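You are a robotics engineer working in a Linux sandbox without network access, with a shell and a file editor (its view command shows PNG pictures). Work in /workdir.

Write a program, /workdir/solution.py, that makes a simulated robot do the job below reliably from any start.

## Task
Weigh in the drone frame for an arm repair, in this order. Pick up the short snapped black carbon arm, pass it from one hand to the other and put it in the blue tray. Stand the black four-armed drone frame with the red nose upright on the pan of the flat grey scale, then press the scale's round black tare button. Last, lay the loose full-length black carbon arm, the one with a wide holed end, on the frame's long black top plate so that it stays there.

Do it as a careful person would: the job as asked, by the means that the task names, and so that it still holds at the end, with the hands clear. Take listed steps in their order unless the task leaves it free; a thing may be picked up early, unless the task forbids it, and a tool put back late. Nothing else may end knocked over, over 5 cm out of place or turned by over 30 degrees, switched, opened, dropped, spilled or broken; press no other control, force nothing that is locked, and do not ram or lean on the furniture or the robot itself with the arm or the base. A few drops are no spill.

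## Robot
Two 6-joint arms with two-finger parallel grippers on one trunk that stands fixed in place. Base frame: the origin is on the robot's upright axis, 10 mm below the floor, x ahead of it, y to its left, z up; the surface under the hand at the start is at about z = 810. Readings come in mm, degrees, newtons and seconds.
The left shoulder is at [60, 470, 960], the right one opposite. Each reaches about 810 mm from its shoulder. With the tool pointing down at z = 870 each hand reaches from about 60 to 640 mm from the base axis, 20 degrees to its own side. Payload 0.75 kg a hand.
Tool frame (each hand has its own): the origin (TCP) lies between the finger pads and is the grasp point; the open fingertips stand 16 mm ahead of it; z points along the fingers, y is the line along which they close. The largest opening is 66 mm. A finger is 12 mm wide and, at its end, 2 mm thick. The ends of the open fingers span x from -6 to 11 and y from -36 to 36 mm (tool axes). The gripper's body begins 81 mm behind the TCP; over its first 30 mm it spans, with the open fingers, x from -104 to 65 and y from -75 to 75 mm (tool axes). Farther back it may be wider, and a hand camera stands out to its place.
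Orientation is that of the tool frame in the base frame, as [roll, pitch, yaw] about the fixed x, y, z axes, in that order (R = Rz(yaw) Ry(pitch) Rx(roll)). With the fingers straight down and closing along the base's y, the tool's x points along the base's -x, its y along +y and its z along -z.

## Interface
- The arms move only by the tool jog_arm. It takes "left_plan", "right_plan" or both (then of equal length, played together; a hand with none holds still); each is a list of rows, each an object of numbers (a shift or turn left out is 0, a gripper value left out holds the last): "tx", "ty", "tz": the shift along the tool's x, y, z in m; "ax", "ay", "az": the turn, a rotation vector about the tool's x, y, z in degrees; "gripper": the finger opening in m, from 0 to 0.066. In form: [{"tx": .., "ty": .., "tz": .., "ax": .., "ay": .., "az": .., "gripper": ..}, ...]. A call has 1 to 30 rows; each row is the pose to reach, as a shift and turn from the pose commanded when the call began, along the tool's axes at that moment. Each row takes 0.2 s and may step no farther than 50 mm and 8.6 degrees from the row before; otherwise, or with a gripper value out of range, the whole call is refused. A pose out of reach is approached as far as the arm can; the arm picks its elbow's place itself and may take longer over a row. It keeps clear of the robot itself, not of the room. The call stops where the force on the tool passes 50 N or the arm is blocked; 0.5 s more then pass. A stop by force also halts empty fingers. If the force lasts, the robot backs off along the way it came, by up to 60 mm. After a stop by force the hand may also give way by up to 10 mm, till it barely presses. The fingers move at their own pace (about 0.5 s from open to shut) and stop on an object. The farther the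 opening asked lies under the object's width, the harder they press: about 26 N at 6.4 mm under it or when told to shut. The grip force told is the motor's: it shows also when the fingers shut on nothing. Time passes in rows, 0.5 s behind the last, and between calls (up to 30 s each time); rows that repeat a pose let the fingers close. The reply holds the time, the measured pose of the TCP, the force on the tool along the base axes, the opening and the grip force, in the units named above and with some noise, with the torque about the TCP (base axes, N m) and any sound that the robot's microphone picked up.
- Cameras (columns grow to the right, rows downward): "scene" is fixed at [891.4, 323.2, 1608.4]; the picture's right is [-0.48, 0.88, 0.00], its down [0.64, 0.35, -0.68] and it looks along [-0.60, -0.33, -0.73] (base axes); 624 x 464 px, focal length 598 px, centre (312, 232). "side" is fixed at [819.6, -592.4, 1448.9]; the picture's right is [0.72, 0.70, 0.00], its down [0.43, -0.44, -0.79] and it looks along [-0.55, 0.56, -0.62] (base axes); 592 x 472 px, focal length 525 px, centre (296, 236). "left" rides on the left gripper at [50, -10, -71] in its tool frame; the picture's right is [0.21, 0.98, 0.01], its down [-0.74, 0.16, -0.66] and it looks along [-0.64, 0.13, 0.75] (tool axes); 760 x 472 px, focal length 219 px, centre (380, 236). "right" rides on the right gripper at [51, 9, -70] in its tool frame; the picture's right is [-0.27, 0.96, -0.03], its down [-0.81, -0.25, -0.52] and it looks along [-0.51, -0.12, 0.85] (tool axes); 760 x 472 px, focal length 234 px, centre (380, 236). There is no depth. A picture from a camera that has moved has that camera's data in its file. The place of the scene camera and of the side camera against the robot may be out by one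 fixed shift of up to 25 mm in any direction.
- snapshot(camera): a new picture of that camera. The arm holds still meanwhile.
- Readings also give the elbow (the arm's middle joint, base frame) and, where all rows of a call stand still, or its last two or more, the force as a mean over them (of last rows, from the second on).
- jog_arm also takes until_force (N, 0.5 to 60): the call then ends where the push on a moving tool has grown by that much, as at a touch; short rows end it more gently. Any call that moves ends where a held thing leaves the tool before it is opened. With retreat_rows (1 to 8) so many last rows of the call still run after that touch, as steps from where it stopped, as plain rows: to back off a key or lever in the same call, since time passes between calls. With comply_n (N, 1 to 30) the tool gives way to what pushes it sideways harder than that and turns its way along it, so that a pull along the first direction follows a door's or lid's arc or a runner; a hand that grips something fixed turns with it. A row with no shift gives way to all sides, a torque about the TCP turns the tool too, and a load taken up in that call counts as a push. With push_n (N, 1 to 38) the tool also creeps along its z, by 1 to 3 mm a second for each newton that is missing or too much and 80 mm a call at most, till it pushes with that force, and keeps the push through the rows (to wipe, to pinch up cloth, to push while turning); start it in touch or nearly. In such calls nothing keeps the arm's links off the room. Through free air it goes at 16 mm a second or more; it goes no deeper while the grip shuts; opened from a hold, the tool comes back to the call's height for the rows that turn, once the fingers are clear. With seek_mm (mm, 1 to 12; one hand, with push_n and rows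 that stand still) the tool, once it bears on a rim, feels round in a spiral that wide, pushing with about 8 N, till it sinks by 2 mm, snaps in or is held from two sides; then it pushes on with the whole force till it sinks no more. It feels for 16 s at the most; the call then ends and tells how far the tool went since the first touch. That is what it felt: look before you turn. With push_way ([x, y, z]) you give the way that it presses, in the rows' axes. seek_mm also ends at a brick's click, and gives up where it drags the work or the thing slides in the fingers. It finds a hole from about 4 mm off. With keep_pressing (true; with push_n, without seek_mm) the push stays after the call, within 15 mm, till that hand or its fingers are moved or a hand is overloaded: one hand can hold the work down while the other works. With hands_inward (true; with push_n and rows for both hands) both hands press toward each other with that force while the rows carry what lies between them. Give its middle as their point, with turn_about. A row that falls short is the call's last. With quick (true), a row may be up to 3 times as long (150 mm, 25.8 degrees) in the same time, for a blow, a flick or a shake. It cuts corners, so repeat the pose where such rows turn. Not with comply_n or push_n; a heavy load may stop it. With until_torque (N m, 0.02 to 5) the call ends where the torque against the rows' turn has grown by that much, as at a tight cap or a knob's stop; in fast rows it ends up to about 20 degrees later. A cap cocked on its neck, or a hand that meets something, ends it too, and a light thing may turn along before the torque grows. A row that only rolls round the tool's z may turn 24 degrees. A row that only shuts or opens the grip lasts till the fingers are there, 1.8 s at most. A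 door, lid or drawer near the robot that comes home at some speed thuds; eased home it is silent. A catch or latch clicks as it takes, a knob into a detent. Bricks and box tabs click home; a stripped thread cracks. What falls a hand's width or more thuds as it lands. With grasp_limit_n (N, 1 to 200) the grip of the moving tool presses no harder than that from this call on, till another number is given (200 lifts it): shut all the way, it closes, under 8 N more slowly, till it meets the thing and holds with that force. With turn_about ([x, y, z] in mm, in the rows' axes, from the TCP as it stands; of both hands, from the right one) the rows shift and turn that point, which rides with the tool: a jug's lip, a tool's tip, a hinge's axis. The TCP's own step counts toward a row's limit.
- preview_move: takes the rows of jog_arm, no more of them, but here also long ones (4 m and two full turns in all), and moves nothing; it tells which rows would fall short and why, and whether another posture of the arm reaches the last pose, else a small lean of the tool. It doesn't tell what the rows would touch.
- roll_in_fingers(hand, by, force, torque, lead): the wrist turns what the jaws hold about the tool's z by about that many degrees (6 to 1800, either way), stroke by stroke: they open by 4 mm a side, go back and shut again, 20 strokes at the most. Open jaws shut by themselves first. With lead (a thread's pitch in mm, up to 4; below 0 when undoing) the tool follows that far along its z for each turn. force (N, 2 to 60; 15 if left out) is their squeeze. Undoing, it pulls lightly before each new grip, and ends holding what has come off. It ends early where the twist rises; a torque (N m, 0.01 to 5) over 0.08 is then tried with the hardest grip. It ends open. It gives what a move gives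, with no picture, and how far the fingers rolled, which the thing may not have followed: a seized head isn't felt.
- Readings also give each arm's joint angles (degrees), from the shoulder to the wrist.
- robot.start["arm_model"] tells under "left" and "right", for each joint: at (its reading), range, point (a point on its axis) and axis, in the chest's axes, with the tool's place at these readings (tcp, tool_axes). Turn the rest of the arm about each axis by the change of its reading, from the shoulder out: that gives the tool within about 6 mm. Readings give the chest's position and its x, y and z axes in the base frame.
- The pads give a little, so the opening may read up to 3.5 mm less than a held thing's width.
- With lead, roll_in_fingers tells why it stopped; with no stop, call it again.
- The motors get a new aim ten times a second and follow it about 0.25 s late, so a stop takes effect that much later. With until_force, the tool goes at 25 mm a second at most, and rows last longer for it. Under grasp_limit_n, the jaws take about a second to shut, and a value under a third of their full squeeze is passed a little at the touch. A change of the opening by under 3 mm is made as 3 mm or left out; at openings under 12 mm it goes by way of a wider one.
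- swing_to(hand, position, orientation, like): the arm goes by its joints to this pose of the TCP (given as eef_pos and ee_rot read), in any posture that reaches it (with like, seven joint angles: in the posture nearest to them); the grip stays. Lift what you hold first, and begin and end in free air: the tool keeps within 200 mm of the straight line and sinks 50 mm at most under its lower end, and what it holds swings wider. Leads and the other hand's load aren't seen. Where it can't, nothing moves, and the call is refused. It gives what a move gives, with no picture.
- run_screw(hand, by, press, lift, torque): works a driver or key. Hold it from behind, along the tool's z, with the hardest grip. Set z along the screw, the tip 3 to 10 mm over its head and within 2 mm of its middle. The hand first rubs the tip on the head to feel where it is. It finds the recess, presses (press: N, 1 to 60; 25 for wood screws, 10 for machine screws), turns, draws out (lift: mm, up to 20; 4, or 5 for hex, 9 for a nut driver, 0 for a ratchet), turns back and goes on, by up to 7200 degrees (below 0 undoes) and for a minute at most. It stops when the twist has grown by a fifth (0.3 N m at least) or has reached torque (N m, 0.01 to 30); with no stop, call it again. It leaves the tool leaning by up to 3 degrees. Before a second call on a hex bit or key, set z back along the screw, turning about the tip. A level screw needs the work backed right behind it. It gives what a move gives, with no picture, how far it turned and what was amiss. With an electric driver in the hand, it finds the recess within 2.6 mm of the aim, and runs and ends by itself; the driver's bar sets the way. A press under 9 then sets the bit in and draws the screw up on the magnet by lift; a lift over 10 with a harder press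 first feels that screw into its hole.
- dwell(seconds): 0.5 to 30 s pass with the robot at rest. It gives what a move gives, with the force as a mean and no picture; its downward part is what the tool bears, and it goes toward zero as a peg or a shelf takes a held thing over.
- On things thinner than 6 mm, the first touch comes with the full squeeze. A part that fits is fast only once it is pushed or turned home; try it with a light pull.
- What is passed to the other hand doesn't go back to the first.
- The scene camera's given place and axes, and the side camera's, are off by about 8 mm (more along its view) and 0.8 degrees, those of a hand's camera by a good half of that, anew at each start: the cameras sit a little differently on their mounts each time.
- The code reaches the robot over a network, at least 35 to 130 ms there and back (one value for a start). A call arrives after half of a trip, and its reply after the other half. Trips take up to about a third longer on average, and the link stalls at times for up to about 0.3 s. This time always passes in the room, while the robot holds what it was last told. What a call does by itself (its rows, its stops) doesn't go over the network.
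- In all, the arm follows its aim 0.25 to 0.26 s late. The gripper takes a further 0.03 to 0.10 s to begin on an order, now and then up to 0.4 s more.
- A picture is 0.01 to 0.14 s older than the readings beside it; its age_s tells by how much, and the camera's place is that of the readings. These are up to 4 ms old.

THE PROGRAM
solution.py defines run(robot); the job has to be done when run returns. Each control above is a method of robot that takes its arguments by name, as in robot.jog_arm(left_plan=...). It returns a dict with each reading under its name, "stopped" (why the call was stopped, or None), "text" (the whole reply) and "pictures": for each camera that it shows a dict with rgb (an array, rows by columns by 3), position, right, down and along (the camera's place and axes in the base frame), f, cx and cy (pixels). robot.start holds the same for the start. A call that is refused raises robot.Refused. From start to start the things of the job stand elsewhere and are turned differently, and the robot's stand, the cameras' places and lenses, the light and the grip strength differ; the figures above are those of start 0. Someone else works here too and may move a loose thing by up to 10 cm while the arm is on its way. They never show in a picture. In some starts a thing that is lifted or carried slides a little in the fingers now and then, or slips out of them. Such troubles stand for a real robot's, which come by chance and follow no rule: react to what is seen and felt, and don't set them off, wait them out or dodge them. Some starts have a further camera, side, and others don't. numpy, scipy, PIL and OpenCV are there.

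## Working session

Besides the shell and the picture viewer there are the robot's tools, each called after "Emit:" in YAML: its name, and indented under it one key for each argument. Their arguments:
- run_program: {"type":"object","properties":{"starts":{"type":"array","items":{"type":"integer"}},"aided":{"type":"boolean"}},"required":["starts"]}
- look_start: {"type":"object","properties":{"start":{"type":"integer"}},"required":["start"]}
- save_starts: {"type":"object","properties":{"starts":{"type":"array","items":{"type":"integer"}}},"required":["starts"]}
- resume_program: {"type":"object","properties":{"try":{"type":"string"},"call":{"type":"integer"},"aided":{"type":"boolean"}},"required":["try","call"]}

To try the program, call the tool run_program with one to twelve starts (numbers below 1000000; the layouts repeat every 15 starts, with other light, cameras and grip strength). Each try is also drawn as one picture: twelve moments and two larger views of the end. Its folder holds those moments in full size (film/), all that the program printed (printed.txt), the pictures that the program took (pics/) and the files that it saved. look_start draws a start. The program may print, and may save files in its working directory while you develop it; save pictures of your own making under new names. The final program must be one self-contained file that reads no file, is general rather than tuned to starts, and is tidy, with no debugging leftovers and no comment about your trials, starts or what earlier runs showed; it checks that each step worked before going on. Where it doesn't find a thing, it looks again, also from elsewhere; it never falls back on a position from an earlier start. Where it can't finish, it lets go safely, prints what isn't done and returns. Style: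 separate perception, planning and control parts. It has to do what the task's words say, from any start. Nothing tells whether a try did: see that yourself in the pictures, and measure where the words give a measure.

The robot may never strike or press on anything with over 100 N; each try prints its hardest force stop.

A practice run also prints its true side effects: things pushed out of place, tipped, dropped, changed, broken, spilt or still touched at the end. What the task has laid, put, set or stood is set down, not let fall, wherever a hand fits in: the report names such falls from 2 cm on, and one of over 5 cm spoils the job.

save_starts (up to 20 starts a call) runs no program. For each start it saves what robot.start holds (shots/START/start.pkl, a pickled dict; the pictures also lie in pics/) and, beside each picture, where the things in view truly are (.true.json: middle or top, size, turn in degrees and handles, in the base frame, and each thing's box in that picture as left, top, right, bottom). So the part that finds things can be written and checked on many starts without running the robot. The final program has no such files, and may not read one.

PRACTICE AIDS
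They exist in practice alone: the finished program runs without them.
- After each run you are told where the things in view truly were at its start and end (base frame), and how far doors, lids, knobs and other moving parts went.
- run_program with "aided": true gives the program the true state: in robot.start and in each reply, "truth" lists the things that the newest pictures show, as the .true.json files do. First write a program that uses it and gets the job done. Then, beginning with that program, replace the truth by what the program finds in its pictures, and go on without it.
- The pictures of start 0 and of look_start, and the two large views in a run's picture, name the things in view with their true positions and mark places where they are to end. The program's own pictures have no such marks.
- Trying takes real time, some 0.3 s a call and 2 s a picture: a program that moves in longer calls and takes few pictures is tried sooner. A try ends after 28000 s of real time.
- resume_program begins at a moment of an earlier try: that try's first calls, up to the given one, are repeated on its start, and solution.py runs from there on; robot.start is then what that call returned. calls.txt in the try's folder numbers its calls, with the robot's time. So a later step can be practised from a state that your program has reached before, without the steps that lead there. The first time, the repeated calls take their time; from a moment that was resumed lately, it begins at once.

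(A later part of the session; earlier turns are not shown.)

Emit:
run_program:
  starts: [4005,4006,4007,4008,4009,4010,4011,4012]

```text
start 4005: the program ran to its end; ended at 206 s after 136 calls; force stops 0; side effects: none; picture: runs/028_start4005/film.png
truly, at the start (base frame, mm): snapped carbon arm middle [350.0, -341.0, 812.0], turned -14.0 degrees; parts tray top [435.0, 277.0, 812.0], turned 164.0 degrees; drone frame middle [657.0, -129.0, 827.0], turned -94.0 degrees; bench scale pan top [440.0, -76.0, 828.0], turned -103.0 degrees; bench scale tare button middle [326.0, -107.0, 829.0], slid to -0.0 (shut 0.0, open 2.0); spare carbon arm middle [417.0, -196.0, 812.0], turned -4.0 degrees; carbon top plate middle [645.0, -128.0, 841.0], turned -94.0 degrees; bench scale middle [422.0, -72.0, 819.0], turned -103.0 degrees; parts tray middle [435.0, 277.0, 821.0], turned 164.0 degrees; battery checker middle [487.0, -383.0, 823.0], turned -150.0 degrees; drone battery socket middle [588.0, -128.0, 839.0], turned -94.0 degrees; rear left drone arm middle [625.0, -70.0, 816.0], turned 124.0 degrees; rear right drone arm middle [618.0, -183.0, 816.0], turned -132.0 degrees; crosswise carbon strip end middle [653.0, 194.0, 810.0], turned to 0.0 degrees (shut -100.0, open 100.0); crosswise carbon strip middle [643.0, 268.0, 810.0], turned -82.0 degrees; middle plate with press nuts middle [666.0, -129.0, 821.0], turned -94.0 degrees
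truly, at the end (base frame, mm): snapped carbon arm middle [438.0, 280.0, 816.0], turned 16.0 degrees; parts tray top [436.0, 277.0, 812.0], turned 163.0 degrees; drone frame middle [438.0, -78.0, 845.0], turned -102.0 degrees; bench scale pan top [440.0, -76.0, 828.0], turned -103.0 degrees; bench scale tare button middle [326.0, -107.0, 829.0], slid to -0.0 (shut 0.0, open 2.0); spare carbon arm middle [424.0, -79.0, 863.0], turned 78.0 degrees; carbon top plate middle [425.0, -76.0, 859.0], turned -102.0 degrees; parts tray middle [436.0, 277.0, 821.0], turned 163.0 degrees; battery checker middle [487.0, -383.0, 823.0], turned -150.0 degrees; rear right drone arm middle [390.0, -126.0, 834.0], turned -140.0 degrees; front right drone arm middle [477.0, -145.0, 834.0], turned -64.0 degrees; drone battery socket middle [370.0, -68.0, 857.0], turned -102.0 degrees; middle plate with press nuts middle [446.0, -80.0, 839.0], turned -102.0 degrees; carbon nose plate middle [491.0, -90.0, 866.0], turned -102.0 degrees; bench scale middle [422.0, -72.0, 819.0], turned -103.0 degrees; red camera guards middle [496.0, -91.0, 847.0], turned -102.0 degrees
truly, parts that move: bench scale tare button slides from 0 (shut) to 2 (open) mm: -0 at the start, -0 to 2 on the way, -0 at the end; crosswise carbon strip end turns from -100 (shut) to 100 (open) degrees: 0 at the start, 0 to 0 on the way, 0 at the end; woven carbon strip end turns from -100 (shut) to 100 (open) degrees: -0 at the start, -0 to -0 on the way, -0 at the end; lengthwise carbon strip end turns from -100 (shut) to 100 (open) degrees: -0 at the start, -0 to -0 on the way, -0 at the end; flight camera turns from 5 (shut) to 50 (open) degrees: 35 at the start, 35 to 35 on the way, 35 at the end
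The job is done.

start 4006: the program ran to its end; ended at 194 s after 128 calls; force stops 0; side effects: none; picture: runs/028_start4006/film.png
truly, at the start (base frame, mm): snapped carbon arm middle [463.0, -353.0, 792.0], turned 90.0 degrees; parts tray top [350.0, 311.0, 792.0], turned 87.0 degrees; drone frame middle [639.0, -67.0, 807.0], turned -83.0 degrees; bench scale pan top [413.0, -49.0, 808.0], turned -87.0 degrees; bench scale tare button middle [312.0, -109.0, 809.0], slid to -0.0 (shut 0.0, open 2.0); spare carbon arm middle [351.0, -289.0, 792.0], turned -79.0 degrees; carbon top plate middle [626.0, -68.0, 821.0], turned -83.0 degrees; bench scale middle [395.0, -50.0, 799.0], turned -87.0 degrees; drone battery socket middle [571.0, -79.0, 819.0], turned -83.0 degrees; rear right drone arm middle [610.0, -128.0, 796.0], turned -121.0 degrees; parts tray middle [350.0, 311.0, 801.0], turned 87.0 degrees; battery checker middle [608.0, -381.0, 803.0], turned -91.0 degrees; rear left drone arm middle [596.0, -15.0, 796.0], turned 135.0 degrees; middle plate with press nuts middle [647.0, -66.0, 801.0], turned -83.0 degrees; carbon nose plate middle [693.0, -60.0, 828.0], turned -83.0 degrees; front right drone arm middle [698.0, -117.0, 796.0], turned -45.0 degrees
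truly, at the end (base frame, mm): snapped carbon arm middle [341.0, 308.0, 796.0], turned -97.0 degrees; parts tray top [349.0, 310.0, 792.0], turned 87.0 degrees; drone frame middle [413.0, -50.0, 825.0], turned -87.0 degrees; bench scale pan top [413.0, -49.0, 808.0], turned -87.0 degrees; bench scale tare button middle [312.0, -109.0, 809.0], slid to -0.0 (shut 0.0, open 2.0); spare carbon arm middle [402.0, -46.0, 843.0], turned -88.0 degrees; carbon top plate middle [401.0, -50.0, 839.0], turned -87.0 degrees; parts tray middle [349.0, 310.0, 801.0], turned 87.0 degrees; rear right drone arm middle [381.0, -108.0, 814.0], turned -125.0 degrees; crosswise carbon strip middle [548.0, 333.0, 790.0], turned -69.0 degrees; crosswise carbon strip end middle [575.0, 263.0, 790.0], turned to 0.0 degrees (shut -100.0, open 100.0); front right drone arm middle [470.0, -103.0, 814.0], turned -49.0 degrees; battery checker middle [608.0, -381.0, 803.0], turned -91.0 degrees; bench scale middle [395.0, -50.0, 799.0], turned -87.0 degrees; middle plate with press nuts middle [422.0, -49.0, 819.0], turned -87.0 degrees; woven carbon strip middle [624.0, 334.0, 790.0], turned -97.0 degrees
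truly, parts that move: bench scale tare button slides from 0 (shut) to 2 (open) mm: -0 at the start, -0 to 2 on the way, -0 at the end; crosswise carbon strip end turns from -100 (shut) to 100 (open) degrees: 0 at the start, 0 to 0 on the way, 0 at the end; woven carbon strip end turns from -100 (shut) to 100 (open) degrees: -0 at the start, -0 to -0 on the way, -0 at the end; flight camera turns from 5 (shut) to 50 (open) degrees: 35 at the start, 35 to 35 on the way, 35 at the end; lengthwise carbon strip end turns from -100 (shut) to 100 (open) degrees: -0 at the start, -0 to -0 on the way, -0 at the end
The job is done.

start 4007: the program ran to its end; ended at 204 s after 135 calls; force stops 0; side effects: none; picture: runs/028_start4007/film.png
truly, at the start (base frame, mm): snapped carbon arm middle [486.0, -221.0, 805.0], turned -71.0 degrees; parts tray top [298.0, 339.0, 805.0], turned -62.0 degrees; drone frame middle [645.0, 50.0, 820.0], turned -81.0 degrees; bench scale pan top [416.0, 54.0, 820.0], turned -82.0 degrees; bench scale tare button middle [321.0, -15.0, 821.0], slid to -0.0 (shut 0.0, open 2.0); spare carbon arm middle [445.0, -93.0, 805.0], turned 156.0 degrees; carbon top plate middle [633.0, 48.0, 834.0], turned -81.0 degrees; bench scale middle [398.0, 52.0, 811.0], turned -82.0 degrees; parts tray middle [298.0, 339.0, 813.0], turned -62.0 degrees; crosswise carbon strip end middle [515.0, 368.0, 803.0], turned to 0.0 degrees (shut -100.0, open 100.0); drone battery socket middle [578.0, 35.0, 831.0], turned -81.0 degrees; rear left drone arm middle [601.0, 101.0, 809.0], turned 137.0 degrees; rear right drone arm middle [619.0, -12.0, 809.0], turned -119.0 degrees; battery checker middle [622.0, -262.0, 815.0], turned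 -120.0 degrees; crosswise carbon strip middle [539.0, 439.0, 803.0], turned -108.0 degrees; woven carbon strip end middle [616.0, 364.0, 803.0], turned to -0.0 degrees (shut -100.0, open 100.0)
truly, at the end (base frame, mm): snapped carbon arm middle [295.0, 345.0, 809.0], turned 117.0 degrees; parts tray top [298.0, 339.0, 805.0], turned -62.0 degrees; drone frame middle [418.0, 58.0, 838.0], turned -82.0 degrees; bench scale pan top [416.0, 54.0, 820.0], turned -82.0 degrees; bench scale tare button middle [321.0, -15.0, 821.0], slid to -0.0 (shut 0.0, open 2.0); spare carbon arm middle [404.0, 58.0, 855.0], turned -81.0 degrees; carbon top plate middle [406.0, 57.0, 852.0], turned -82.0 degrees; parts tray middle [298.0, 339.0, 813.0], turned -62.0 degrees; crosswise carbon strip end middle [515.0, 368.0, 803.0], turned to 0.0 degrees (shut -100.0, open 100.0); rear left drone arm middle [374.0, 109.0, 827.0], turned 136.0 degrees; crosswise carbon strip middle [539.0, 439.0, 803.0], turned -108.0 degrees; front left drone arm middle [462.0, 122.0, 827.0], turned 60.0 degrees; drone battery socket middle [351.0, 44.0, 849.0], turned -82.0 degrees; plate screw middle [360.0, 36.0, 851.0], turned -82.0 degrees; middle plate with press nuts middle [427.0, 60.0, 831.0], turned -82.0 degrees; carbon nose plate middle [472.0, 66.0, 858.0], turned -82.0 degrees
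truly, parts that move: bench scale tare button slides from 0 (shut) to 2 (open) mm: -0 at the start, -0 to 2 on the way, -0 at the end; crosswise carbon strip end turns from -100 (shut) to 100 (open) degrees: 0 at the start, 0 to 0 on the way, 0 at the end; woven carbon strip end turns from -100 (shut) to 100 (open) degrees: -0 at the start, -0 to -0 on the way, -0 at the end; flight camera turns from 5 (shut) to 50 (open) degrees: 35 at the start, 35 to 35 on the way, 35 at the end
The job is done.

start 4008: the program ran to its end; ended at 220 s after 139 calls; force stops 0; side effects: none; picture: runs/028_start4008/film.png
truly, at the start (base frame, mm): snapped carbon arm middle [383.0, -183.0, 797.0], turned 146.0 degrees; parts tray top [449.0, 319.0, 797.0], turned 167.0 degrees; drone frame middle [646.0, 87.0, 812.0], turned -84.0 degrees; bench scale pan top [418.0, 90.0, 813.0], turned -89.0 degrees; bench scale tare button middle [315.0, 33.0, 814.0], slid to -0.0 (shut 0.0, open 2.0); spare carbon arm middle [340.0, -74.0, 797.0], turned -150.0 degrees; carbon top plate middle [633.0, 86.0, 826.0], turned -84.0 degrees; bench scale middle [400.0, 89.0, 804.0], turned -89.0 degrees; drone battery socket middle [578.0, 76.0, 824.0], turned -84.0 degrees; parts tray middle [449.0, 319.0, 806.0], turned 167.0 degrees; rear right drone arm middle [616.0, 27.0, 801.0], turned -122.0 degrees; battery checker middle [606.0, -199.0, 808.0], turned -34.0 degrees; rear left drone arm middle [604.0, 140.0, 801.0], turned 134.0 degrees; middle plate with press nuts middle [654.0, 88.0, 806.0], turned -84.0 degrees; carbon nose plate middle [700.0, 93.0, 833.0], turned -84.0 degrees; front right drone arm middle [704.0, 37.0, 801.0], turned -46.0 degrees
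truly, at the end (base frame, mm): snapped carbon arm middle [449.0, 321.0, 801.0], turned 17.0 degrees; parts tray top [449.0, 319.0, 797.0], turned 167.0 degrees; drone frame middle [417.0, 91.0, 830.0], turned -88.0 degrees; bench scale pan top [418.0, 90.0, 813.0], turned -89.0 degrees; bench scale tare button middle [315.0, 33.0, 814.0], slid to -0.0 (shut 0.0, open 2.0); spare carbon arm middle [407.0, 96.0, 848.0], turned -103.0 degrees; carbon top plate middle [405.0, 91.0, 844.0], turned -88.0 degrees; parts tray middle [449.0, 319.0, 806.0], turned 167.0 degrees; rear left drone arm middle [379.0, 147.0, 819.0], turned 130.0 degrees; drone battery socket middle [349.0, 85.0, 842.0], turned -88.0 degrees; crosswise carbon strip end middle [535.0, 425.0, 795.0], turned to 0.0 degrees (shut -100.0, open 100.0); front left drone arm middle [468.0, 150.0, 819.0], turned 54.0 degrees; plate screw middle [356.0, 75.0, 843.0], turned -88.0 degrees; plate screw middle [454.0, 106.0, 843.0], turned -88.0 degrees; plate screw middle [468.0, 106.0, 848.0], turned -88.0 degrees; middle plate with press nuts middle [426.0, 91.0, 824.0], turned -88.0 degrees
truly, parts that move: bench scale tare button slides from 0 (shut) to 2 (open) mm: -0 at the start, -0 to 2 on the way, -0 at the end; crosswise carbon strip end turns from -100 (shut) to 100 (open) degrees: 0 at the start, 0 to 0 on the way, 0 at the end; woven carbon strip end turns from -100 (shut) to 100 (open) degrees: -0 at the start, -0 to -0 on the way, -0 at the end; flight camera turns from 5 (shut) to 50 (open) degrees: 35 at the start, 35 to 35 on the way, 35 at the end
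The job is done.

start 4009: the program ran to its end; ended at 198 s after 134 calls; force stops 0; side effects: none; picture: runs/028_start4009/film.png
truly, at the start (base frame, mm): snapped carbon arm middle [384.0, -343.0, 798.0], turned -164.0 degrees; parts tray top [470.0, 282.0, 798.0], turned -132.0 degrees; drone frame middle [662.0, -87.0, 813.0], turned -92.0 degrees; bench scale pan top [437.0, -49.0, 814.0], turned -106.0 degrees; bench scale tare button middle [322.0, -74.0, 815.0], slid to -0.0 (shut 0.0, open 2.0); spare carbon arm middle [351.0, -198.0, 798.0], turned -142.0 degrees; carbon top plate middle [650.0, -86.0, 827.0], turned -92.0 degrees; bench scale middle [420.0, -44.0, 805.0], turned -106.0 degrees; parts tray middle [470.0, 282.0, 807.0], turned -132.0 degrees; battery checker middle [506.0, -348.0, 809.0], turned -43.0 degrees; drone battery socket middle [594.0, -88.0, 825.0], turned -92.0 degrees; crosswise carbon strip end middle [614.0, 239.0, 796.0], turned to 0.0 degrees (shut -100.0, open 100.0); rear right drone arm middle [624.0, -142.0, 802.0], turned -130.0 degrees; rear left drone arm middle [629.0, -28.0, 802.0], turned 126.0 degrees; middle plate with press nuts middle [671.0, -87.0, 807.0], turned -92.0 degrees; crosswise carbon strip middle [653.0, 303.0, 796.0], turned -121.0 degrees
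truly, at the end (base frame, mm): snapped carbon arm middle [470.0, 282.0, 802.0], turned -132.0 degrees; parts tray top [470.0, 282.0, 798.0], turned -132.0 degrees; drone frame middle [435.0, -52.0, 831.0], turned -106.0 degrees; bench scale pan top [437.0, -49.0, 814.0], turned -106.0 degrees; bench scale tare button middle [322.0, -74.0, 815.0], slid to -0.0 (shut 0.0, open 2.0); spare carbon arm middle [423.0, -43.0, 849.0], turned -105.0 degrees; carbon top plate middle [423.0, -49.0, 845.0], turned -106.0 degrees; parts tray middle [470.0, 282.0, 807.0], turned -132.0 degrees; battery checker middle [506.0, -348.0, 809.0], turned -43.0 degrees; rear right drone arm middle [385.0, -97.0, 820.0], turned -144.0 degrees; front right drone arm middle [471.0, -121.0, 820.0], turned -68.0 degrees; drone battery socket middle [368.0, -38.0, 843.0], turned -106.0 degrees; main plug of the large battery middle [605.0, -499.0, 800.0], turned 62.0 degrees; carbon nose plate middle [487.0, -67.0, 852.0], turned -106.0 degrees; middle plate with press nuts middle [444.0, -54.0, 825.0], turned -106.0 degrees; crosswise carbon strip end middle [614.0, 239.0, 796.0], turned to 0.0 degrees (shut -100.0, open 100.0)
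truly, parts that move: bench scale tare button slides from 0 (shut) to 2 (open) mm: -0 at the start, -0 to 2 on the way, -0 at the end; crosswise carbon strip end turns from -100 (shut) to 100 (open) degrees: 0 at the start, 0 to 0 on the way, 0 at the end; woven carbon strip end turns from -100 (shut) to 100 (open) degrees: -0 at the start, -0 to -0 on the way, -0 at the end; lengthwise carbon strip end turns from -100 (shut) to 100 (open) degrees: -0 at the start, -0 to -0 on the way, -0 at the end; flight camera turns from 5 (shut) to 50 (open) degrees: 35 at the start, 35 to 35 on the way, 35 at the end
The job is done.

start 4010: the program ran to its end; ended at 210 s after 138 calls; force stops 0; side effects: none; picture: runs/028_start4010/film.png
truly, at the start (base frame, mm): snapped carbon arm middle [508.0, -183.0, 803.0], turned 125.0 degrees; parts tray top [391.0, 303.0, 803.0], turned 0.0 degrees; drone frame middle [646.0, 134.0, 818.0], turned -80.0 degrees; bench scale pan top [423.0, 134.0, 819.0], turned -83.0 degrees; bench scale tare button middle [326.0, 68.0, 820.0], slid to -0.0 (shut 0.0, open 2.0); spare carbon arm middle [303.0, -38.0, 803.0], turned 116.0 degrees; carbon top plate middle [634.0, 132.0, 832.0], turned -80.0 degrees; bench scale middle [405.0, 132.0, 810.0], turned -83.0 degrees; parts tray middle [391.0, 303.0, 812.0], turned 0.0 degrees; drone battery socket middle [579.0, 118.0, 830.0], turned -80.0 degrees; rear left drone arm middle [601.0, 184.0, 807.0], turned 138.0 degrees; rear right drone arm middle [621.0, 72.0, 807.0], turned -118.0 degrees; battery checker middle [647.0, -136.0, 814.0], turned -86.0 degrees
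truly, at the end (base frame, mm): snapped carbon arm middle [393.0, 302.0, 807.0], turned -2.0 degrees; parts tray top [390.0, 305.0, 803.0], turned -1.0 degrees; drone frame middle [421.0, 135.0, 836.0], turned -84.0 degrees; bench scale pan top [423.0, 134.0, 819.0], turned -83.0 degrees; bench scale tare button middle [326.0, 67.0, 820.0], slid to -0.0 (shut 0.0, open 2.0); spare carbon arm middle [407.0, 133.0, 854.0], turned 97.0 degrees; carbon top plate middle [408.0, 134.0, 851.0], turned -84.0 degrees; parts tray middle [390.0, 305.0, 812.0], turned -1.0 degrees; rear left drone arm middle [379.0, 188.0, 825.0], turned 134.0 degrees; front left drone arm middle [467.0, 198.0, 825.0], turned 58.0 degrees; drone battery socket middle [353.0, 124.0, 848.0], turned -84.0 degrees; plate screw middle [361.0, 115.0, 849.0], turned -84.0 degrees; plate screw middle [456.0, 153.0, 849.0], turned -84.0 degrees; crosswise carbon strip end middle [532.0, 442.0, 801.0], turned to 0.0 degrees (shut -100.0, open 100.0); plate screw middle [470.0, 154.0, 854.0], turned -84.0 degrees; middle plate with press nuts middle [429.0, 136.0, 830.0], turned -84.0 degrees
truly, parts that move: bench scale tare button slides from 0 (shut) to 2 (open) mm: -0 at the start, -0 to 2 on the way, -0 at the end; crosswise carbon strip end turns from -100 (shut) to 100 (open) degrees: 0 at the start, 0 to 0 on the way, 0 at the end; woven carbon strip end turns from -100 (shut) to 100 (open) degrees: -0 at the start, -0 to -0 on the way, -0 at the end; lengthwise carbon strip end turns from -100 (shut) to 100 (open) degrees: -0 at the start, -0 to -0 on the way, -0 at the end; flight camera turns from 5 (shut) to 50 (open) degrees: 35 at the start, 35 to 35 on the way, 35 at the end
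The job is done.

start 4011: the program ran to its end; ended at 208 s after 134 calls; force stops 0; side effects: none; picture: runs/028_start4011/film.png
truly, at the start (base frame, mm): snapped carbon arm middle [444.0, -293.0, 811.0], turned 156.0 degrees; parts tray top [458.0, 184.0, 812.0], turned -160.0 degrees; drone frame middle [658.0, -100.0, 826.0], turned -83.0 degrees; bench scale pan top [430.0, -86.0, 827.0], turned -90.0 degrees; bench scale tare button middle [326.0, -140.0, 828.0], slid to -0.0 (shut 0.0, open 2.0); spare carbon arm middle [365.0, -237.0, 811.0], turned 164.0 degrees; carbon top plate middle [645.0, -101.0, 840.0], turned -83.0 degrees; bench scale middle [412.0, -86.0, 818.0], turned -90.0 degrees; parts tray middle [458.0, 184.0, 820.0], turned -160.0 degrees; battery checker middle [639.0, -391.0, 822.0], turned -53.0 degrees; drone battery socket middle [590.0, -112.0, 837.0], turned -83.0 degrees; rear left drone arm middle [615.0, -47.0, 815.0], turned 135.0 degrees; main plug of the large battery middle [667.0, -516.0, 813.0], turned 71.0 degrees; crosswise carbon strip end middle [574.0, 220.0, 809.0], turned to -0.1 degrees (shut -100.0, open 100.0); large flight battery middle [711.0, -505.0, 827.0], turned -91.0 degrees; large battery black lead middle [679.0, -555.0, 822.0]
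truly, at the end (base frame, mm): snapped carbon arm middle [461.0, 187.0, 816.0], turned 21.0 degrees; parts tray top [458.0, 185.0, 812.0], turned -159.0 degrees; drone frame middle [429.0, -88.0, 844.0], turned -90.0 degrees; bench scale pan top [430.0, -86.0, 827.0], turned -90.0 degrees; bench scale tare button middle [326.0, -140.0, 828.0], slid to -0.0 (shut 0.0, open 2.0); spare carbon arm middle [415.0, -83.0, 862.0], turned -91.0 degrees; carbon top plate middle [417.0, -87.0, 858.0], turned -90.0 degrees; rear right drone arm middle [392.0, -144.0, 833.0], turned -128.0 degrees; parts tray middle [458.0, 185.0, 820.0], turned -159.0 degrees; drone battery socket middle [360.0, -91.0, 855.0], turned -90.0 degrees; front right drone arm middle [481.0, -145.0, 833.0], turned -52.0 degrees; middle plate with press nuts middle [438.0, -88.0, 838.0], turned -90.0 degrees; crosswise carbon strip middle [584.0, 296.0, 809.0], turned -98.0 degrees; bench scale middle [412.0, -86.0, 818.0], turned -90.0 degrees; carbon nose plate middle [483.0, -88.0, 865.0], turned -90.0 degrees; plate screw middle [481.0, -75.0, 862.0], turned -90.0 degrees
truly, parts that move: bench scale tare button slides from 0 (shut) to 2 (open) mm: -0 at the start, -0 to 2 on the way, -0 at the end; crosswise carbon strip end turns from -100 (shut) to 100 (open) degrees: -0.1 at the start, -0.1 to -0.1 on the way, -0.1 at the end; woven carbon strip end turns from -100 (shut) to 100 (open) degrees: -0 at the start, -0 to -0 on the way, -0 at the end; lengthwise carbon strip end turns from -100 (shut) to 100 (open) degrees: -0 at the start, -0 to -0 on the way, -0 at the end; flight camera turns from 5 (shut) to 50 (open) degrees: 35 at the start, 35 to 35 on the way, 35 at the end
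The job is done.

start 4012: the program ran to its end; ended at 198 s after 128 calls; force stops 0; side effects: none; picture: runs/028_start4012/film.png
truly, at the start (base frame, mm): snapped carbon arm middle [334.0, -367.0, 811.0], turned -177.0 degrees; parts tray top [394.0, 184.0, 811.0], turned -49.0 degrees; drone frame middle [636.0, -91.0, 826.0], turned -85.0 degrees; bench scale pan top [404.0, -64.0, 827.0], turned -93.0 degrees; bench scale tare button middle [297.0, -113.0, 828.0], slid to -0.0 (shut 0.0, open 2.0); spare carbon arm middle [456.0, -351.0, 811.0], turned -67.0 degrees; carbon top plate middle [624.0, -92.0, 840.0], turned -85.0 degrees; parts tray middle [394.0, 184.0, 820.0], turned -49.0 degrees; bench scale middle [386.0, -63.0, 818.0], turned -93.0 degrees; crosswise carbon strip end middle [520.0, 232.0, 809.0], turned to 0.0 degrees (shut -100.0, open 100.0); drone battery socket middle [568.0, -101.0, 837.0], turned -85.0 degrees; rear left drone arm middle [595.0, -37.0, 815.0], turned 133.0 degrees; crosswise carbon strip middle [559.0, 296.0, 809.0], turned -122.0 degrees; middle plate with press nuts middle [645.0, -90.0, 820.0], turned -85.0 degrees; rear right drone arm middle [605.0, -151.0, 815.0], turned -123.0 degrees; woven carbon strip end middle [643.0, 232.0, 809.0], turned to -0.0 degrees (shut -100.0, open 100.0)
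truly, at the end (base frame, mm): snapped carbon arm middle [391.0, 183.0, 815.0], turned 100.0 degrees; parts tray top [392.0, 183.0, 811.0], turned -49.0 degrees; drone frame middle [400.0, -64.0, 844.0], turned -93.0 degrees; bench scale pan top [404.0, -64.0, 827.0], turned -93.0 degrees; bench scale tare button middle [297.0, -113.0, 828.0], slid to -0.0 (shut 0.0, open 2.0); spare carbon arm middle [388.0, -59.0, 862.0], turned -93.0 degrees; carbon top plate middle [388.0, -63.0, 858.0], turned -93.0 degrees; parts tray middle [392.0, 183.0, 820.0], turned -49.0 degrees; rear right drone arm middle [361.0, -119.0, 833.0], turned -131.0 degrees; crosswise carbon strip end middle [520.0, 232.0, 809.0], turned to 0.0 degrees (shut -100.0, open 100.0); front right drone arm middle [450.0, -123.0, 833.0], turned -55.0 degrees; drone battery socket middle [332.0, -64.0, 855.0], turned -93.0 degrees; crosswise carbon strip middle [559.0, 296.0, 809.0], turned -122.0 degrees; battery checker middle [586.0, -410.0, 822.0], turned -56.0 degrees; middle plate with press nuts middle [409.0, -64.0, 838.0], turned -93.0 degrees; carbon nose plate middle [455.0, -67.0, 865.0], turned -93.0 degrees
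truly, parts that move: bench scale tare button slides from 0 (shut) to 2 (open) mm: -0 at the start, -0 to 2 on the way, -0 at the end; crosswise carbon strip end turns from -100 (shut) to 100 (open) degrees: 0 at the start, 0 to 0 on the way, 0 at the end; woven carbon strip end turns from -100 (shut) to 100 (open) degrees: -0 at the start, -0 to -0 on the way, -0 at the end; flight camera turns from 5 (shut) to 50 (open) degrees: 35 at the start, 35 to 35 on the way, 35 at the end
The job is done.
```

```bash
cp /workdir/solution.py /workdir/dev/final_v2.py; md5sum /workdir/solution.py
```

```text
30c304acd85b5327fde06a63c4054d88  /workdir/solution.py
```

Emit:
run_program:
  starts: [4013,4014,4015,4016,4017,4018,4019]

```text
start 4013: the program ran to its end; ended at 207 s after 138 calls; force stops 0; side effects: none; picture: runs/029_start4013/film.png
truly, at the start (base frame, mm): snapped carbon arm middle [299.0, -217.0, 802.0], turned -74.0 degrees; parts tray top [435.0, 219.0, 802.0], turned -6.0 degrees; drone frame middle [603.0, -22.0, 817.0], turned -88.0 degrees; bench scale pan top [383.0, 10.0, 817.0], turned -83.0 degrees; bench scale tare button middle [286.0, -57.0, 818.0], slid to -0.0 (shut 0.0, open 2.0); spare carbon arm middle [374.0, -340.0, 802.0], turned -76.0 degrees; carbon top plate middle [591.0, -22.0, 831.0], turned -88.0 degrees; bench scale middle [365.0, 8.0, 808.0], turned -83.0 degrees; parts tray middle [435.0, 219.0, 810.0], turned -6.0 degrees; drone battery socket middle [535.0, -28.0, 828.0], turned -88.0 degrees; rear left drone arm middle [565.0, 34.0, 806.0], turned 130.0 degrees; battery checker middle [462.0, -259.0, 812.0], turned -97.0 degrees; rear right drone arm middle [569.0, -80.0, 806.0],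 turned -126.0 degrees; middle plate with press nuts middle [612.0, -21.0, 810.0], turned -88.0 degrees; crosswise carbon strip end middle [489.0, 317.0, 800.0], turned to 0.0 degrees (shut -100.0, open 100.0); carbon nose plate middle [658.0, -20.0, 837.0], turned -88.0 degrees
truly, at the end (base frame, mm): snapped carbon arm middle [433.0, 219.0, 806.0], turned -7.0 degrees; parts tray top [434.0, 220.0, 802.0], turned -6.0 degrees; drone frame middle [381.0, 13.0, 835.0], turned -83.0 degrees; bench scale pan top [383.0, 10.0, 817.0], turned -83.0 degrees; bench scale tare button middle [286.0, -57.0, 818.0], slid to -0.0 (shut 0.0, open 2.0); spare carbon arm middle [369.0, 16.0, 852.0], turned -83.0 degrees; carbon top plate middle [368.0, 11.0, 849.0], turned -83.0 degrees; battery checker middle [462.0, -259.0, 812.0], turned -97.0 degrees; crosswise carbon strip end middle [489.0, 317.0, 800.0], turned to 0.0 degrees (shut -100.0, open 100.0); parts tray middle [434.0, 220.0, 810.0], turned -6.0 degrees; crosswise carbon strip middle [545.0, 367.0, 800.0], turned -138.0 degrees; rear left drone arm middle [338.0, 65.0, 824.0], turned 135.0 degrees; rear right drone arm middle [352.0, -48.0, 824.0], turned -121.0 degrees; front left drone arm middle [426.0, 76.0, 824.0], turned 59.0 degrees; woven carbon strip end middle [604.0, 302.0, 800.0], turned to -0.0 degrees (shut -100.0, open 100.0); woven carbon strip middle [613.0, 376.0, 800.0], turned -97.0 degrees
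truly, parts that move: bench scale tare button slides from 0 (shut) to 2 (open) mm: -0 at the start, -0 to 2 on the way, -0 at the end; crosswise carbon strip end turns from -100 (shut) to 100 (open) degrees: 0 at the start, 0 to 0 on the way, 0 at the end; woven carbon strip end turns from -100 (shut) to 100 (open) degrees: -0 at the start, -0 to -0 on the way, -0 at the end; lengthwise carbon strip end turns from -100 (shut) to 100 (open) degrees: -0 at the start, -0 to -0 on the way, -0 at the end; flight camera turns from 5 (shut) to 50 (open) degrees: 35 at the start, 35 to 35 on the way, 35 at the end
The job is done.

start 4014: the program ran to its end; ended at 197 s after 134 calls; force stops 0; side effects: none; picture: runs/029_start4014/film.png
truly, at the start (base frame, mm): snapped carbon arm middle [402.0, -283.0, 805.0], turned 30.0 degrees; parts tray top [332.0, 363.0, 806.0], turned -142.0 degrees; drone frame middle [590.0, 24.0, 820.0], turned -85.0 degrees; bench scale pan top [366.0, 42.0, 821.0], turned -97.0 degrees; bench scale tare button middle [256.0, 1.0, 822.0], slid to -0.0 (shut 0.0, open 2.0); spare carbon arm middle [274.0, -223.0, 805.0], turned -79.0 degrees; carbon top plate middle [578.0, 23.0, 834.0], turned -85.0 degrees; bench scale middle [348.0, 45.0, 812.0], turned -97.0 degrees; parts tray middle [332.0, 363.0, 814.0], turned -142.0 degrees; drone battery socket middle [522.0, 14.0, 832.0], turned -85.0 degrees; rear left drone arm middle [550.0, 78.0, 809.0], turned 133.0 degrees; crosswise carbon strip end middle [459.0, 384.0, 803.0], turned to -0.0 degrees (shut -100.0, open 100.0); rear right drone arm middle [559.0, -35.0, 809.0], turned -123.0 degrees; middle plate with press nuts middle [599.0, 25.0,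 814.0], turned -85.0 degrees; front left drone arm middle [638.0, 86.0, 809.0], turned 57.0 degrees; carbon nose plate middle [645.0, 29.0, 841.0], turned -85.0 degrees
truly, at the end (base frame, mm): snapped carbon arm middle [326.0, 364.0, 810.0], turned -143.0 degrees; parts tray top [332.0, 363.0, 806.0], turned -142.0 degrees; drone frame middle [365.0, 44.0, 838.0], turned -97.0 degrees; bench scale pan top [366.0, 42.0, 821.0], turned -97.0 degrees; bench scale tare button middle [256.0, 1.0, 822.0], slid to -0.0 (shut 0.0, open 2.0); spare carbon arm middle [353.0, 51.0, 856.0], turned -97.0 degrees; carbon top plate middle [352.0, 45.0, 852.0], turned -97.0 degrees; parts tray middle [332.0, 363.0, 814.0], turned -142.0 degrees; crosswise carbon strip end middle [459.0, 384.0, 803.0], turned to -0.0 degrees (shut -100.0, open 100.0); woven carbon strip end middle [522.0, 399.0, 803.0], turned to -0.0 degrees (shut -100.0, open 100.0); crosswise carbon strip middle [516.0, 433.0, 803.0], turned -140.0 degrees; battery checker middle [545.0, -303.0, 816.0], turned -50.0 degrees; rear left drone arm middle [336.0, 105.0, 827.0], turned 121.0 degrees; main plug of the large battery middle [586.0, -392.0, 807.0], turned 69.0 degrees; front left drone arm middle [425.0, 93.0, 827.0], turned 45.0 degrees; large battery black lead middle [598.0, -431.0, 817.0]
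truly, parts that move: bench scale tare button slides from 0 (shut) to 2 (open) mm: -0 at the start, -0 to 2 on the way, -0 at the end; crosswise carbon strip end turns from -100 (shut) to 100 (open) degrees: -0 at the start, -0 to -0 on the way, -0 at the end; woven carbon strip end turns from -100 (shut) to 100 (open) degrees: -0 at the start, -0 to -0 on the way, -0 at the end; lengthwise carbon strip end turns from -100 (shut) to 100 (open) degrees: -0 at the start, -0 to -0 on the way, -0 at the end; flight camera turns from 5 (shut) to 50 (open) degrees: 35 at the start, 35 to 35 on the way, 35 at the end
The job is done.

start 4015: the program ran to its end; ended at 199 s after 130 calls; force stops 0; side effects: none; picture: runs/029_start4015/film.png
truly, at the start (base frame, mm): snapped carbon arm middle [334.0, -119.0, 807.0], turned -72.0 degrees; parts tray top [373.0, 441.0, 807.0], turned 139.0 degrees; drone frame middle [637.0, 96.0, 821.0], turned -81.0 degrees; bench scale pan top [414.0, 105.0, 822.0], turned -68.0 degrees; bench scale tare button middle [338.0, 15.0, 823.0], slid to -0.0 (shut 0.0, open 2.0); spare carbon arm middle [487.0, -180.0, 807.0], turned 29.0 degrees; carbon top plate middle [625.0, 94.0, 836.0], turned -81.0 degrees; bench scale middle [397.0, 98.0, 813.0], turned -68.0 degrees; drone battery socket middle [570.0, 82.0, 833.0], turned -81.0 degrees; battery checker middle [630.0, -189.0, 817.0], turned -119.0 degrees; rear right drone arm middle [610.0, 34.0, 810.0], turned -119.0 degrees; parts tray middle [373.0, 441.0, 816.0], turned 139.0 degrees; rear left drone arm middle [593.0, 147.0, 810.0], turned 137.0 degrees; middle plate with press nuts middle [646.0, 98.0, 815.0], turned -81.0 degrees; main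 plug of the large battery middle [660.0, -319.0, 808.0], turned 73.0 degrees; main plug of the small battery middle [724.0, -183.0, 808.0], turned 80.0 degrees
truly, at the end (base frame, mm): snapped carbon arm middle [369.0, 438.0, 811.0], turned -41.0 degrees; parts tray top [370.0, 440.0, 807.0], turned 139.0 degrees; drone frame middle [415.0, 105.0, 839.0], turned -68.0 degrees; bench scale pan top [414.0, 105.0, 822.0], turned -68.0 degrees; bench scale tare button middle [338.0, 14.0, 823.0], slid to -0.0 (shut 0.0, open 2.0); spare carbon arm middle [401.0, 97.0, 857.0], turned 82.0 degrees; carbon top plate middle [403.0, 100.0, 854.0], turned -68.0 degrees; parts tray middle [370.0, 440.0, 816.0], turned 139.0 degrees; crosswise carbon strip end middle [494.0, 426.0, 805.0], turned to -0.0 degrees (shut -100.0, open 100.0); rear left drone arm middle [360.0, 144.0, 828.0], turned 150.0 degrees; front left drone arm middle [442.0, 177.0, 828.0], turned 74.0 degrees; carbon nose plate middle [465.0, 125.0, 860.0], turned -68.0 degrees; crosswise carbon strip middle [548.0, 477.0, 805.0], turned -136.0 degrees; middle plate with press nuts middle [423.0, 108.0, 833.0], turned -68.0 degrees; drone battery socket middle [352.0, 75.0, 851.0], turned -68.0 degrees; red camera guards middle [470.0, 127.0, 841.0], turned -68.0 degrees
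truly, parts that move: bench scale tare button slides from 0 (shut) to 2 (open) mm: -0 at the start, -0 to 2 on the way, -0 at the end; crosswise carbon strip end turns from -100 (shut) to 100 (open) degrees: -0 at the start, -0 to -0 on the way, -0 at the end; woven carbon strip end turns from -100 (shut) to 100 (open) degrees: -0 at the start, -0 to -0 on the way, -0 at the end; lengthwise carbon strip end turns from -100 (shut) to 100 (open) degrees: -0 at the start, -0 to -0 on the way, -0 at the end; flight camera turns from 5 (shut) to 50 (open) degrees: 35 at the start, 35 to 35 on the way, 35 at the end
The job is done.

start 4016: the program ran to its end; ended at 204 s after 131 calls; force stops 0; side effects: none; picture: runs/029_start4016/film.png
truly, at the start (base frame, mm): snapped carbon arm middle [448.0, -289.0, 804.0], turned -61.0 degrees; parts tray top [396.0, 327.0, 804.0], turned 9.0 degrees; drone frame middle [610.0, -10.0, 819.0], turned -86.0 degrees; bench scale pan top [382.0, 20.0, 819.0], turned -82.0 degrees; bench scale tare button middle [287.0, -48.0, 820.0], slid to -0.0 (shut 0.0, open 2.0); spare carbon arm middle [300.0, -146.0, 804.0], turned 138.0 degrees; carbon top plate middle [598.0, -11.0, 833.0], turned -86.0 degrees; bench scale middle [364.0, 18.0, 810.0], turned -82.0 degrees; drone battery socket middle [542.0, -19.0, 830.0], turned -86.0 degrees; battery checker middle [531.0, -315.0, 814.0], turned -89.0 degrees; parts tray middle [396.0, 327.0, 813.0], turned 9.0 degrees; rear right drone arm middle [578.0, -70.0, 808.0], turned -124.0 degrees; rear left drone arm middle [571.0, 44.0, 808.0], turned 132.0 degrees; crosswise carbon strip end middle [524.0, 316.0, 802.0], turned to -0.1 degrees (shut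 -100.0, open 100.0); middle plate with press nuts middle [619.0, -10.0, 812.0], turned -86.0 degrees
truly, at the end (base frame, mm): snapped carbon arm middle [394.0, 327.0, 808.0], turned 9.0 degrees; parts tray top [394.0, 328.0, 804.0], turned 10.0 degrees; drone frame middle [382.0, 21.0, 837.0], turned -82.0 degrees; bench scale pan top [382.0, 20.0, 819.0], turned -82.0 degrees; bench scale tare button middle [287.0, -48.0, 820.0], slid to -0.0 (shut 0.0, open 2.0); spare carbon arm middle [369.0, 14.0, 854.0], turned 99.0 degrees; carbon top plate middle [370.0, 19.0, 851.0], turned -82.0 degrees; parts tray middle [394.0, 328.0, 813.0], turned 10.0 degrees; battery checker middle [531.0, -315.0, 814.0], turned -89.0 degrees; crosswise carbon strip end middle [523.0, 317.0, 802.0], turned to -0.1 degrees (shut -100.0, open 100.0); crosswise carbon strip middle [560.0, 382.0, 802.0], turned -119.0 degrees; rear left drone arm middle [339.0, 72.0, 826.0], turned 136.0 degrees; front left drone arm middle [427.0, 85.0, 826.0], turned 60.0 degrees; main plug of the large battery middle [596.0, -426.0, 805.0], turned 68.0 degrees; rear right drone arm middle [355.0, -40.0, 826.0], turned -120.0 degrees; large battery black lead middle [606.0, -466.0, 815.0]
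truly, parts that move: bench scale tare button slides from 0 (shut) to 2 (open) mm: -0 at the start, -0 to 2 on the way, -0 at the end; crosswise carbon strip end turns from -100 (shut) to 100 (open) degrees: -0.1 at the start, -0.1 to -0.1 on the way, -0.1 at the end; woven carbon strip end turns from -100 (shut) to 100 (open) degrees: -0 at the start, -0 to -0 on the way, -0 at the end; lengthwise carbon strip end turns from -100 (shut) to 100 (open) degrees: -0 at the start, -0 to -0 on the way, -0 at the end; flight camera turns from 5 (shut) to 50 (open) degrees: 35 at the start, 35 to 35 on the way, 35 at the end
The job is done.

start 4017: the program ran to its end; ended at 204 s after 137 calls; force stops 0; side effects: none; picture: runs/029_start4017/film.png
truly, at the start (base frame, mm): snapped carbon arm middle [358.0, -243.0, 812.0], turned -87.0 degrees; parts tray top [409.0, 412.0, 812.0], turned 31.0 degrees; drone frame middle [600.0, 55.0, 827.0], turned -88.0 degrees; bench scale pan top [374.0, 79.0, 828.0], turned -85.0 degrees; bench scale tare button middle [275.0, 16.0, 829.0], slid to -0.0 (shut 0.0, open 2.0); spare carbon arm middle [438.0, -80.0, 812.0], turned 119.0 degrees; carbon top plate middle [588.0, 55.0, 841.0], turned -88.0 degrees; bench scale middle [356.0, 78.0, 819.0], turned -85.0 degrees; drone battery socket middle [532.0, 49.0, 838.0], turned -88.0 degrees; battery checker middle [580.0, -242.0, 823.0], turned -114.0 degrees; rear right drone arm middle [567.0, -3.0, 816.0], turned -126.0 degrees; parts tray middle [409.0, 412.0, 821.0], turned 31.0 degrees; main plug of the large battery middle [576.0, -360.0, 814.0], turned 67.0 degrees; middle plate with press nuts middle [609.0, 56.0, 821.0], turned -88.0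 degrees; rear left drone arm middle [563.0, 111.0, 816.0], turned 130.0 degrees; main plug of the small battery middle [655.0, -232.0, 814.0], turned 74.0 degrees
truly, at the end (base frame, mm): snapped carbon arm middle [407.0, 416.0, 816.0], turned 31.0 degrees; parts tray top [409.0, 412.0, 812.0], turned 31.0 degrees; drone frame middle [374.0, 81.0, 845.0], turned -86.0 degrees; bench scale pan top [374.0, 79.0, 828.0], turned -85.0 degrees; bench scale tare button middle [275.0, 16.0, 829.0], slid to -0.0 (shut 0.0, open 2.0); spare carbon arm middle [362.0, 79.0, 863.0], turned 95.0 degrees; carbon top plate middle [362.0, 80.0, 859.0], turned -86.0 degrees; parts tray middle [409.0, 412.0, 821.0], turned 31.0 degrees; rear left drone arm middle [335.0, 135.0, 834.0], turned 132.0 degrees; front left drone arm middle [423.0, 142.0, 834.0], turned 56.0 degrees; crosswise carbon strip end middle [565.0, 382.0, 810.0], turned to 0.0 degrees (shut -100.0, open 100.0); drone battery socket middle [306.0, 72.0, 856.0], turned -86.0 degrees; carbon nose plate middle [429.0, 85.0, 866.0], turned -86.0 degrees; plate screw middle [314.0, 63.0, 858.0], turned -86.0 degrees; main plug of the large battery middle [576.0, -360.0, 814.0], turned 67.0 degrees; middle plate with press nuts middle [383.0, 82.0, 839.0], turned -86.0 degrees
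truly, parts that move: bench scale tare button slides from 0 (shut) to 2 (open) mm: -0 at the start, -0 to 2 on the way, -0 at the end; crosswise carbon strip end turns from -100 (shut) to 100 (open) degrees: 0 at the start, 0 to 0 on the way, 0 at the end; woven carbon strip end turns from -100 (shut) to 100 (open) degrees: -0 at the start, -0 to -0 on the way, -0 at the end; flight camera turns from 5 (shut) to 50 (open) degrees: 35 at the start, 35 to 35 on the way, 35 at the end
The job is done.

start 4018: the program ran to its end; ended at 182 s after 123 calls; force stops 0; side effects: none; picture: runs/029_start4018/film.png
truly, at the start (base frame, mm): snapped carbon arm middle [341.0, 28.0, 800.0], turned 102.0 degrees; parts tray top [295.0, 445.0, 800.0], turned -87.0 degrees; drone frame middle [633.0, 232.0, 814.0], turned -81.0 degrees; bench scale pan top [411.0, 236.0, 815.0], turned -85.0 degrees; bench scale tare button middle [312.0, 173.0, 816.0], slid to -0.0 (shut 0.0, open 2.0); spare carbon arm middle [458.0, 93.0, 800.0], turned 170.0 degrees; carbon top plate middle [621.0, 229.0, 829.0], turned -81.0 degrees; battery checker middle [599.0, 5.0, 810.0], turned -124.0 degrees; parts tray middle [295.0, 445.0, 808.0], turned -87.0 degrees; bench scale middle [393.0, 235.0, 806.0], turned -85.0 degrees; drone battery socket middle [566.0, 216.0, 826.0], turned -81.0 degrees; crosswise carbon strip end middle [498.0, 556.0, 798.0], turned to 0.0 degrees (shut -100.0, open 100.0); rear left drone arm middle [589.0, 282.0, 803.0], turned 137.0 degrees; rear right drone arm middle [607.0, 169.0, 803.0], turned -119.0 degrees; middle plate with press nuts middle [642.0, 233.0, 808.0], turned -81.0 degrees; crosswise carbon strip middle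 [547.0, 612.0, 798.0], turned -131.0 degrees
truly, at the end (base frame, mm): snapped carbon arm middle [293.0, 447.0, 804.0], turned -88.0 degrees; parts tray top [295.0, 446.0, 800.0], turned -87.0 degrees; drone frame middle [410.0, 236.0, 832.0], turned -85.0 degrees; bench scale pan top [411.0, 236.0, 815.0], turned -85.0 degrees; bench scale tare button middle [312.0, 172.0, 816.0], slid to -0.0 (shut 0.0, open 2.0); spare carbon arm middle [398.0, 234.0, 850.0], turned 95.0 degrees; carbon top plate middle [398.0, 235.0, 847.0], turned -85.0 degrees; rear left drone arm middle [370.0, 290.0, 821.0], turned 133.0 degrees; drone battery socket middle [342.0, 227.0, 844.0], turned -85.0 degrees; parts tray middle [295.0, 446.0, 808.0], turned -87.0 degrees; plate screw middle [446.0, 253.0, 845.0], turned -85.0 degrees; plate screw middle [460.0, 254.0, 850.0], turned -85.0 degrees; middle plate with press nuts middle [419.0, 237.0, 826.0], turned -85.0 degrees; front left drone arm middle [458.0, 298.0, 821.0], turned 57.0 degrees; bench scale middle [393.0, 235.0, 806.0], turned -85.0 degrees; carbon nose plate middle [464.0, 241.0, 853.0], turned -85.0 degrees
truly, parts that move: bench scale tare button slides from 0 (shut) to 2 (open) mm: -0 at the start, -0 to 2 on the way, -0 at the end; crosswise carbon strip end turns from -100 (shut) to 100 (open) degrees: 0 at the start, 0 to 0 on the way, 0 at the end; woven carbon strip end turns from -100 (shut) to 100 (open) degrees: -0 at the start, -0 to -0 on the way, -0 at the end; lengthwise carbon strip end turns from -100 (shut) to 100 (open) degrees: -0 at the start, -0 to -0 on the way, -0 at the end; flight camera turns from 5 (shut) to 50 (open) degrees: 35 at the start, 35 to 35 on the way, 35 at the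 end
The job is done.

start 4019: the program ran to its end; ended at 197 s after 129 calls; force stops 0; side effects: none; picture: runs/029_start4019/film.png
truly, at the start (base frame, mm): snapped carbon arm middle [417.0, -336.0, 800.0], turned -54.0 degrees; parts tray top [337.0, 367.0, 800.0], turned -91.0 degrees; drone frame middle [630.0, 30.0, 814.0], turned -88.0 degrees; bench scale pan top [407.0, 60.0, 815.0], turned -106.0 degrees; bench scale tare button middle [292.0, 36.0, 816.0], slid to -0.0 (shut 0.0, open 2.0); spare carbon arm middle [388.0, -148.0, 800.0], turned -12.0 degrees; carbon top plate middle [617.0, 30.0, 829.0], turned -88.0 degrees; bench scale middle [390.0, 65.0, 806.0], turned -106.0 degrees; drone battery socket middle [561.0, 24.0, 826.0], turned -88.0 degrees; battery checker middle [498.0, -220.0, 810.0], turned -80.0 degrees; parts tray middle [337.0, 367.0, 808.0], turned -91.0 degrees; rear left drone arm middle [592.0, 86.0, 803.0], turned 130.0 degrees; rear right drone arm middle [596.0, -28.0, 803.0], turned -126.0 degrees; middle plate with press nuts middle [639.0, 31.0, 808.0], turned -88.0 degrees; crosswise carbon strip end middle [572.0, 353.0, 798.0], turned to 0.0 degrees (shut -100.0, open 100.0); carbon nose plate middle [684.0, 32.0, 835.0], turned -88.0 degrees
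truly, at the end (base frame, mm): snapped carbon arm middle [331.0, 366.0, 804.0], turned -90.0 degrees; parts tray top [336.0, 366.0, 800.0], turned -91.0 degrees; drone frame middle [407.0, 60.0, 832.0], turned -107.0 degrees; bench scale pan top [407.0, 60.0, 815.0], turned -106.0 degrees; bench scale tare button middle [292.0, 36.0, 816.0], slid to -0.0 (shut 0.0, open 2.0); spare carbon arm middle [391.0, 60.0, 850.0], turned 75.0 degrees; carbon top plate middle [395.0, 63.0, 847.0], turned -107.0 degrees; parts tray middle [336.0, 366.0, 808.0], turned -91.0 degrees; battery checker middle [498.0, -220.0, 810.0], turned -80.0 degrees; rear left drone arm middle [388.0, 124.0, 821.0], turned 111.0 degrees; drone battery socket middle [340.0, 75.0, 844.0], turned -107.0 degrees; crosswise carbon strip end middle [572.0, 353.0, 798.0], turned to 0.0 degrees (shut -100.0, open 100.0); plate screw middle [344.0, 64.0, 845.0], turned -107.0 degrees; crosswise carbon strip middle [578.0, 428.0, 798.0], turned -95.0 degrees; main plug of the large battery middle [602.0, -385.0, 801.0], turned 66.0 degrees; front left drone arm middle [474.0, 99.0, 821.0], turned 35.0 degrees
truly, parts that move: bench scale tare button slides from 0 (shut) to 2 (open) mm: -0 at the start, -0 to 2 on the way, -0 at the end; crosswise carbon strip end turns from -100 (shut) to 100 (open) degrees: 0 at the start, 0 to 0 on the way, 0 at the end; woven carbon strip end turns from -100 (shut) to 100 (open) degrees: -0 at the start, -0 to -0 on the way, -0 at the end; lengthwise carbon strip end turns from -100 (shut) to 100 (open) degrees: -0 at the start, -0 to -0 on the way, -0 at the end; flight camera turns from 5 (shut) to 50 (open) degrees: 35 at the start, 35 to 35 on the way, 35 at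 the end
The job is done.
```

```bash
cd /workdir; md5sum solution.py dev/final_v2.py; wc -l solution.py; ls runs | tail -20; ls runs/029_start4019 runs/029_start4019/film; for d in runs/028_* runs/029_*; do echo "== $d"; cat $d/printed.txt 2>/dev/null | tail -5; done
```

```text
30c304acd85b5327fde06a63c4054d88  solution.py
30c304acd85b5327fde06a63c4054d88  dev/final_v2.py
1819 solution.py
026_start3047
026_start3053
027_start3045
027_start3046
027_start3054
028_start4005
028_start4006
028_start4007
028_start4008
028_start4009
028_start4010
028_start4011
028_start4012
029_start4013
029_start4014
029_start4015
029_start4016
029_start4017
029_start4018
029_start4019
runs/029_start4019:
calls.txt
film
film.png
pics
printed.txt
solution.py

runs/029_start4019/film:
00_0s.png
01_24s.png
02_41s.png
03_53s.png
04_66s.png
05_84s.png
06_101s.png
07_118s.png
08_140s.png
09_159s.png
10_183s.png
11_197s.png
== runs/028_start4005
The job is done.
== runs/028_start4006
The job is done.
== runs/028_start4007
The job is done.
== runs/028_start4008
The job is done.
== runs/028_start4009
The job is done.
== runs/028_start4010
The job is done.
== runs/028_start4011
The job is done.
== runs/028_start4012
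The job is done.
== runs/029_start4013
The job is done.
== runs/029_start4014
The job is done.
== runs/029_start4015
The job is done.
== runs/029_start4016
The job is done.
== runs/029_start4017
The job is done.
== runs/029_start4018
The job is done.
== runs/029_start4019
The job is done.
```

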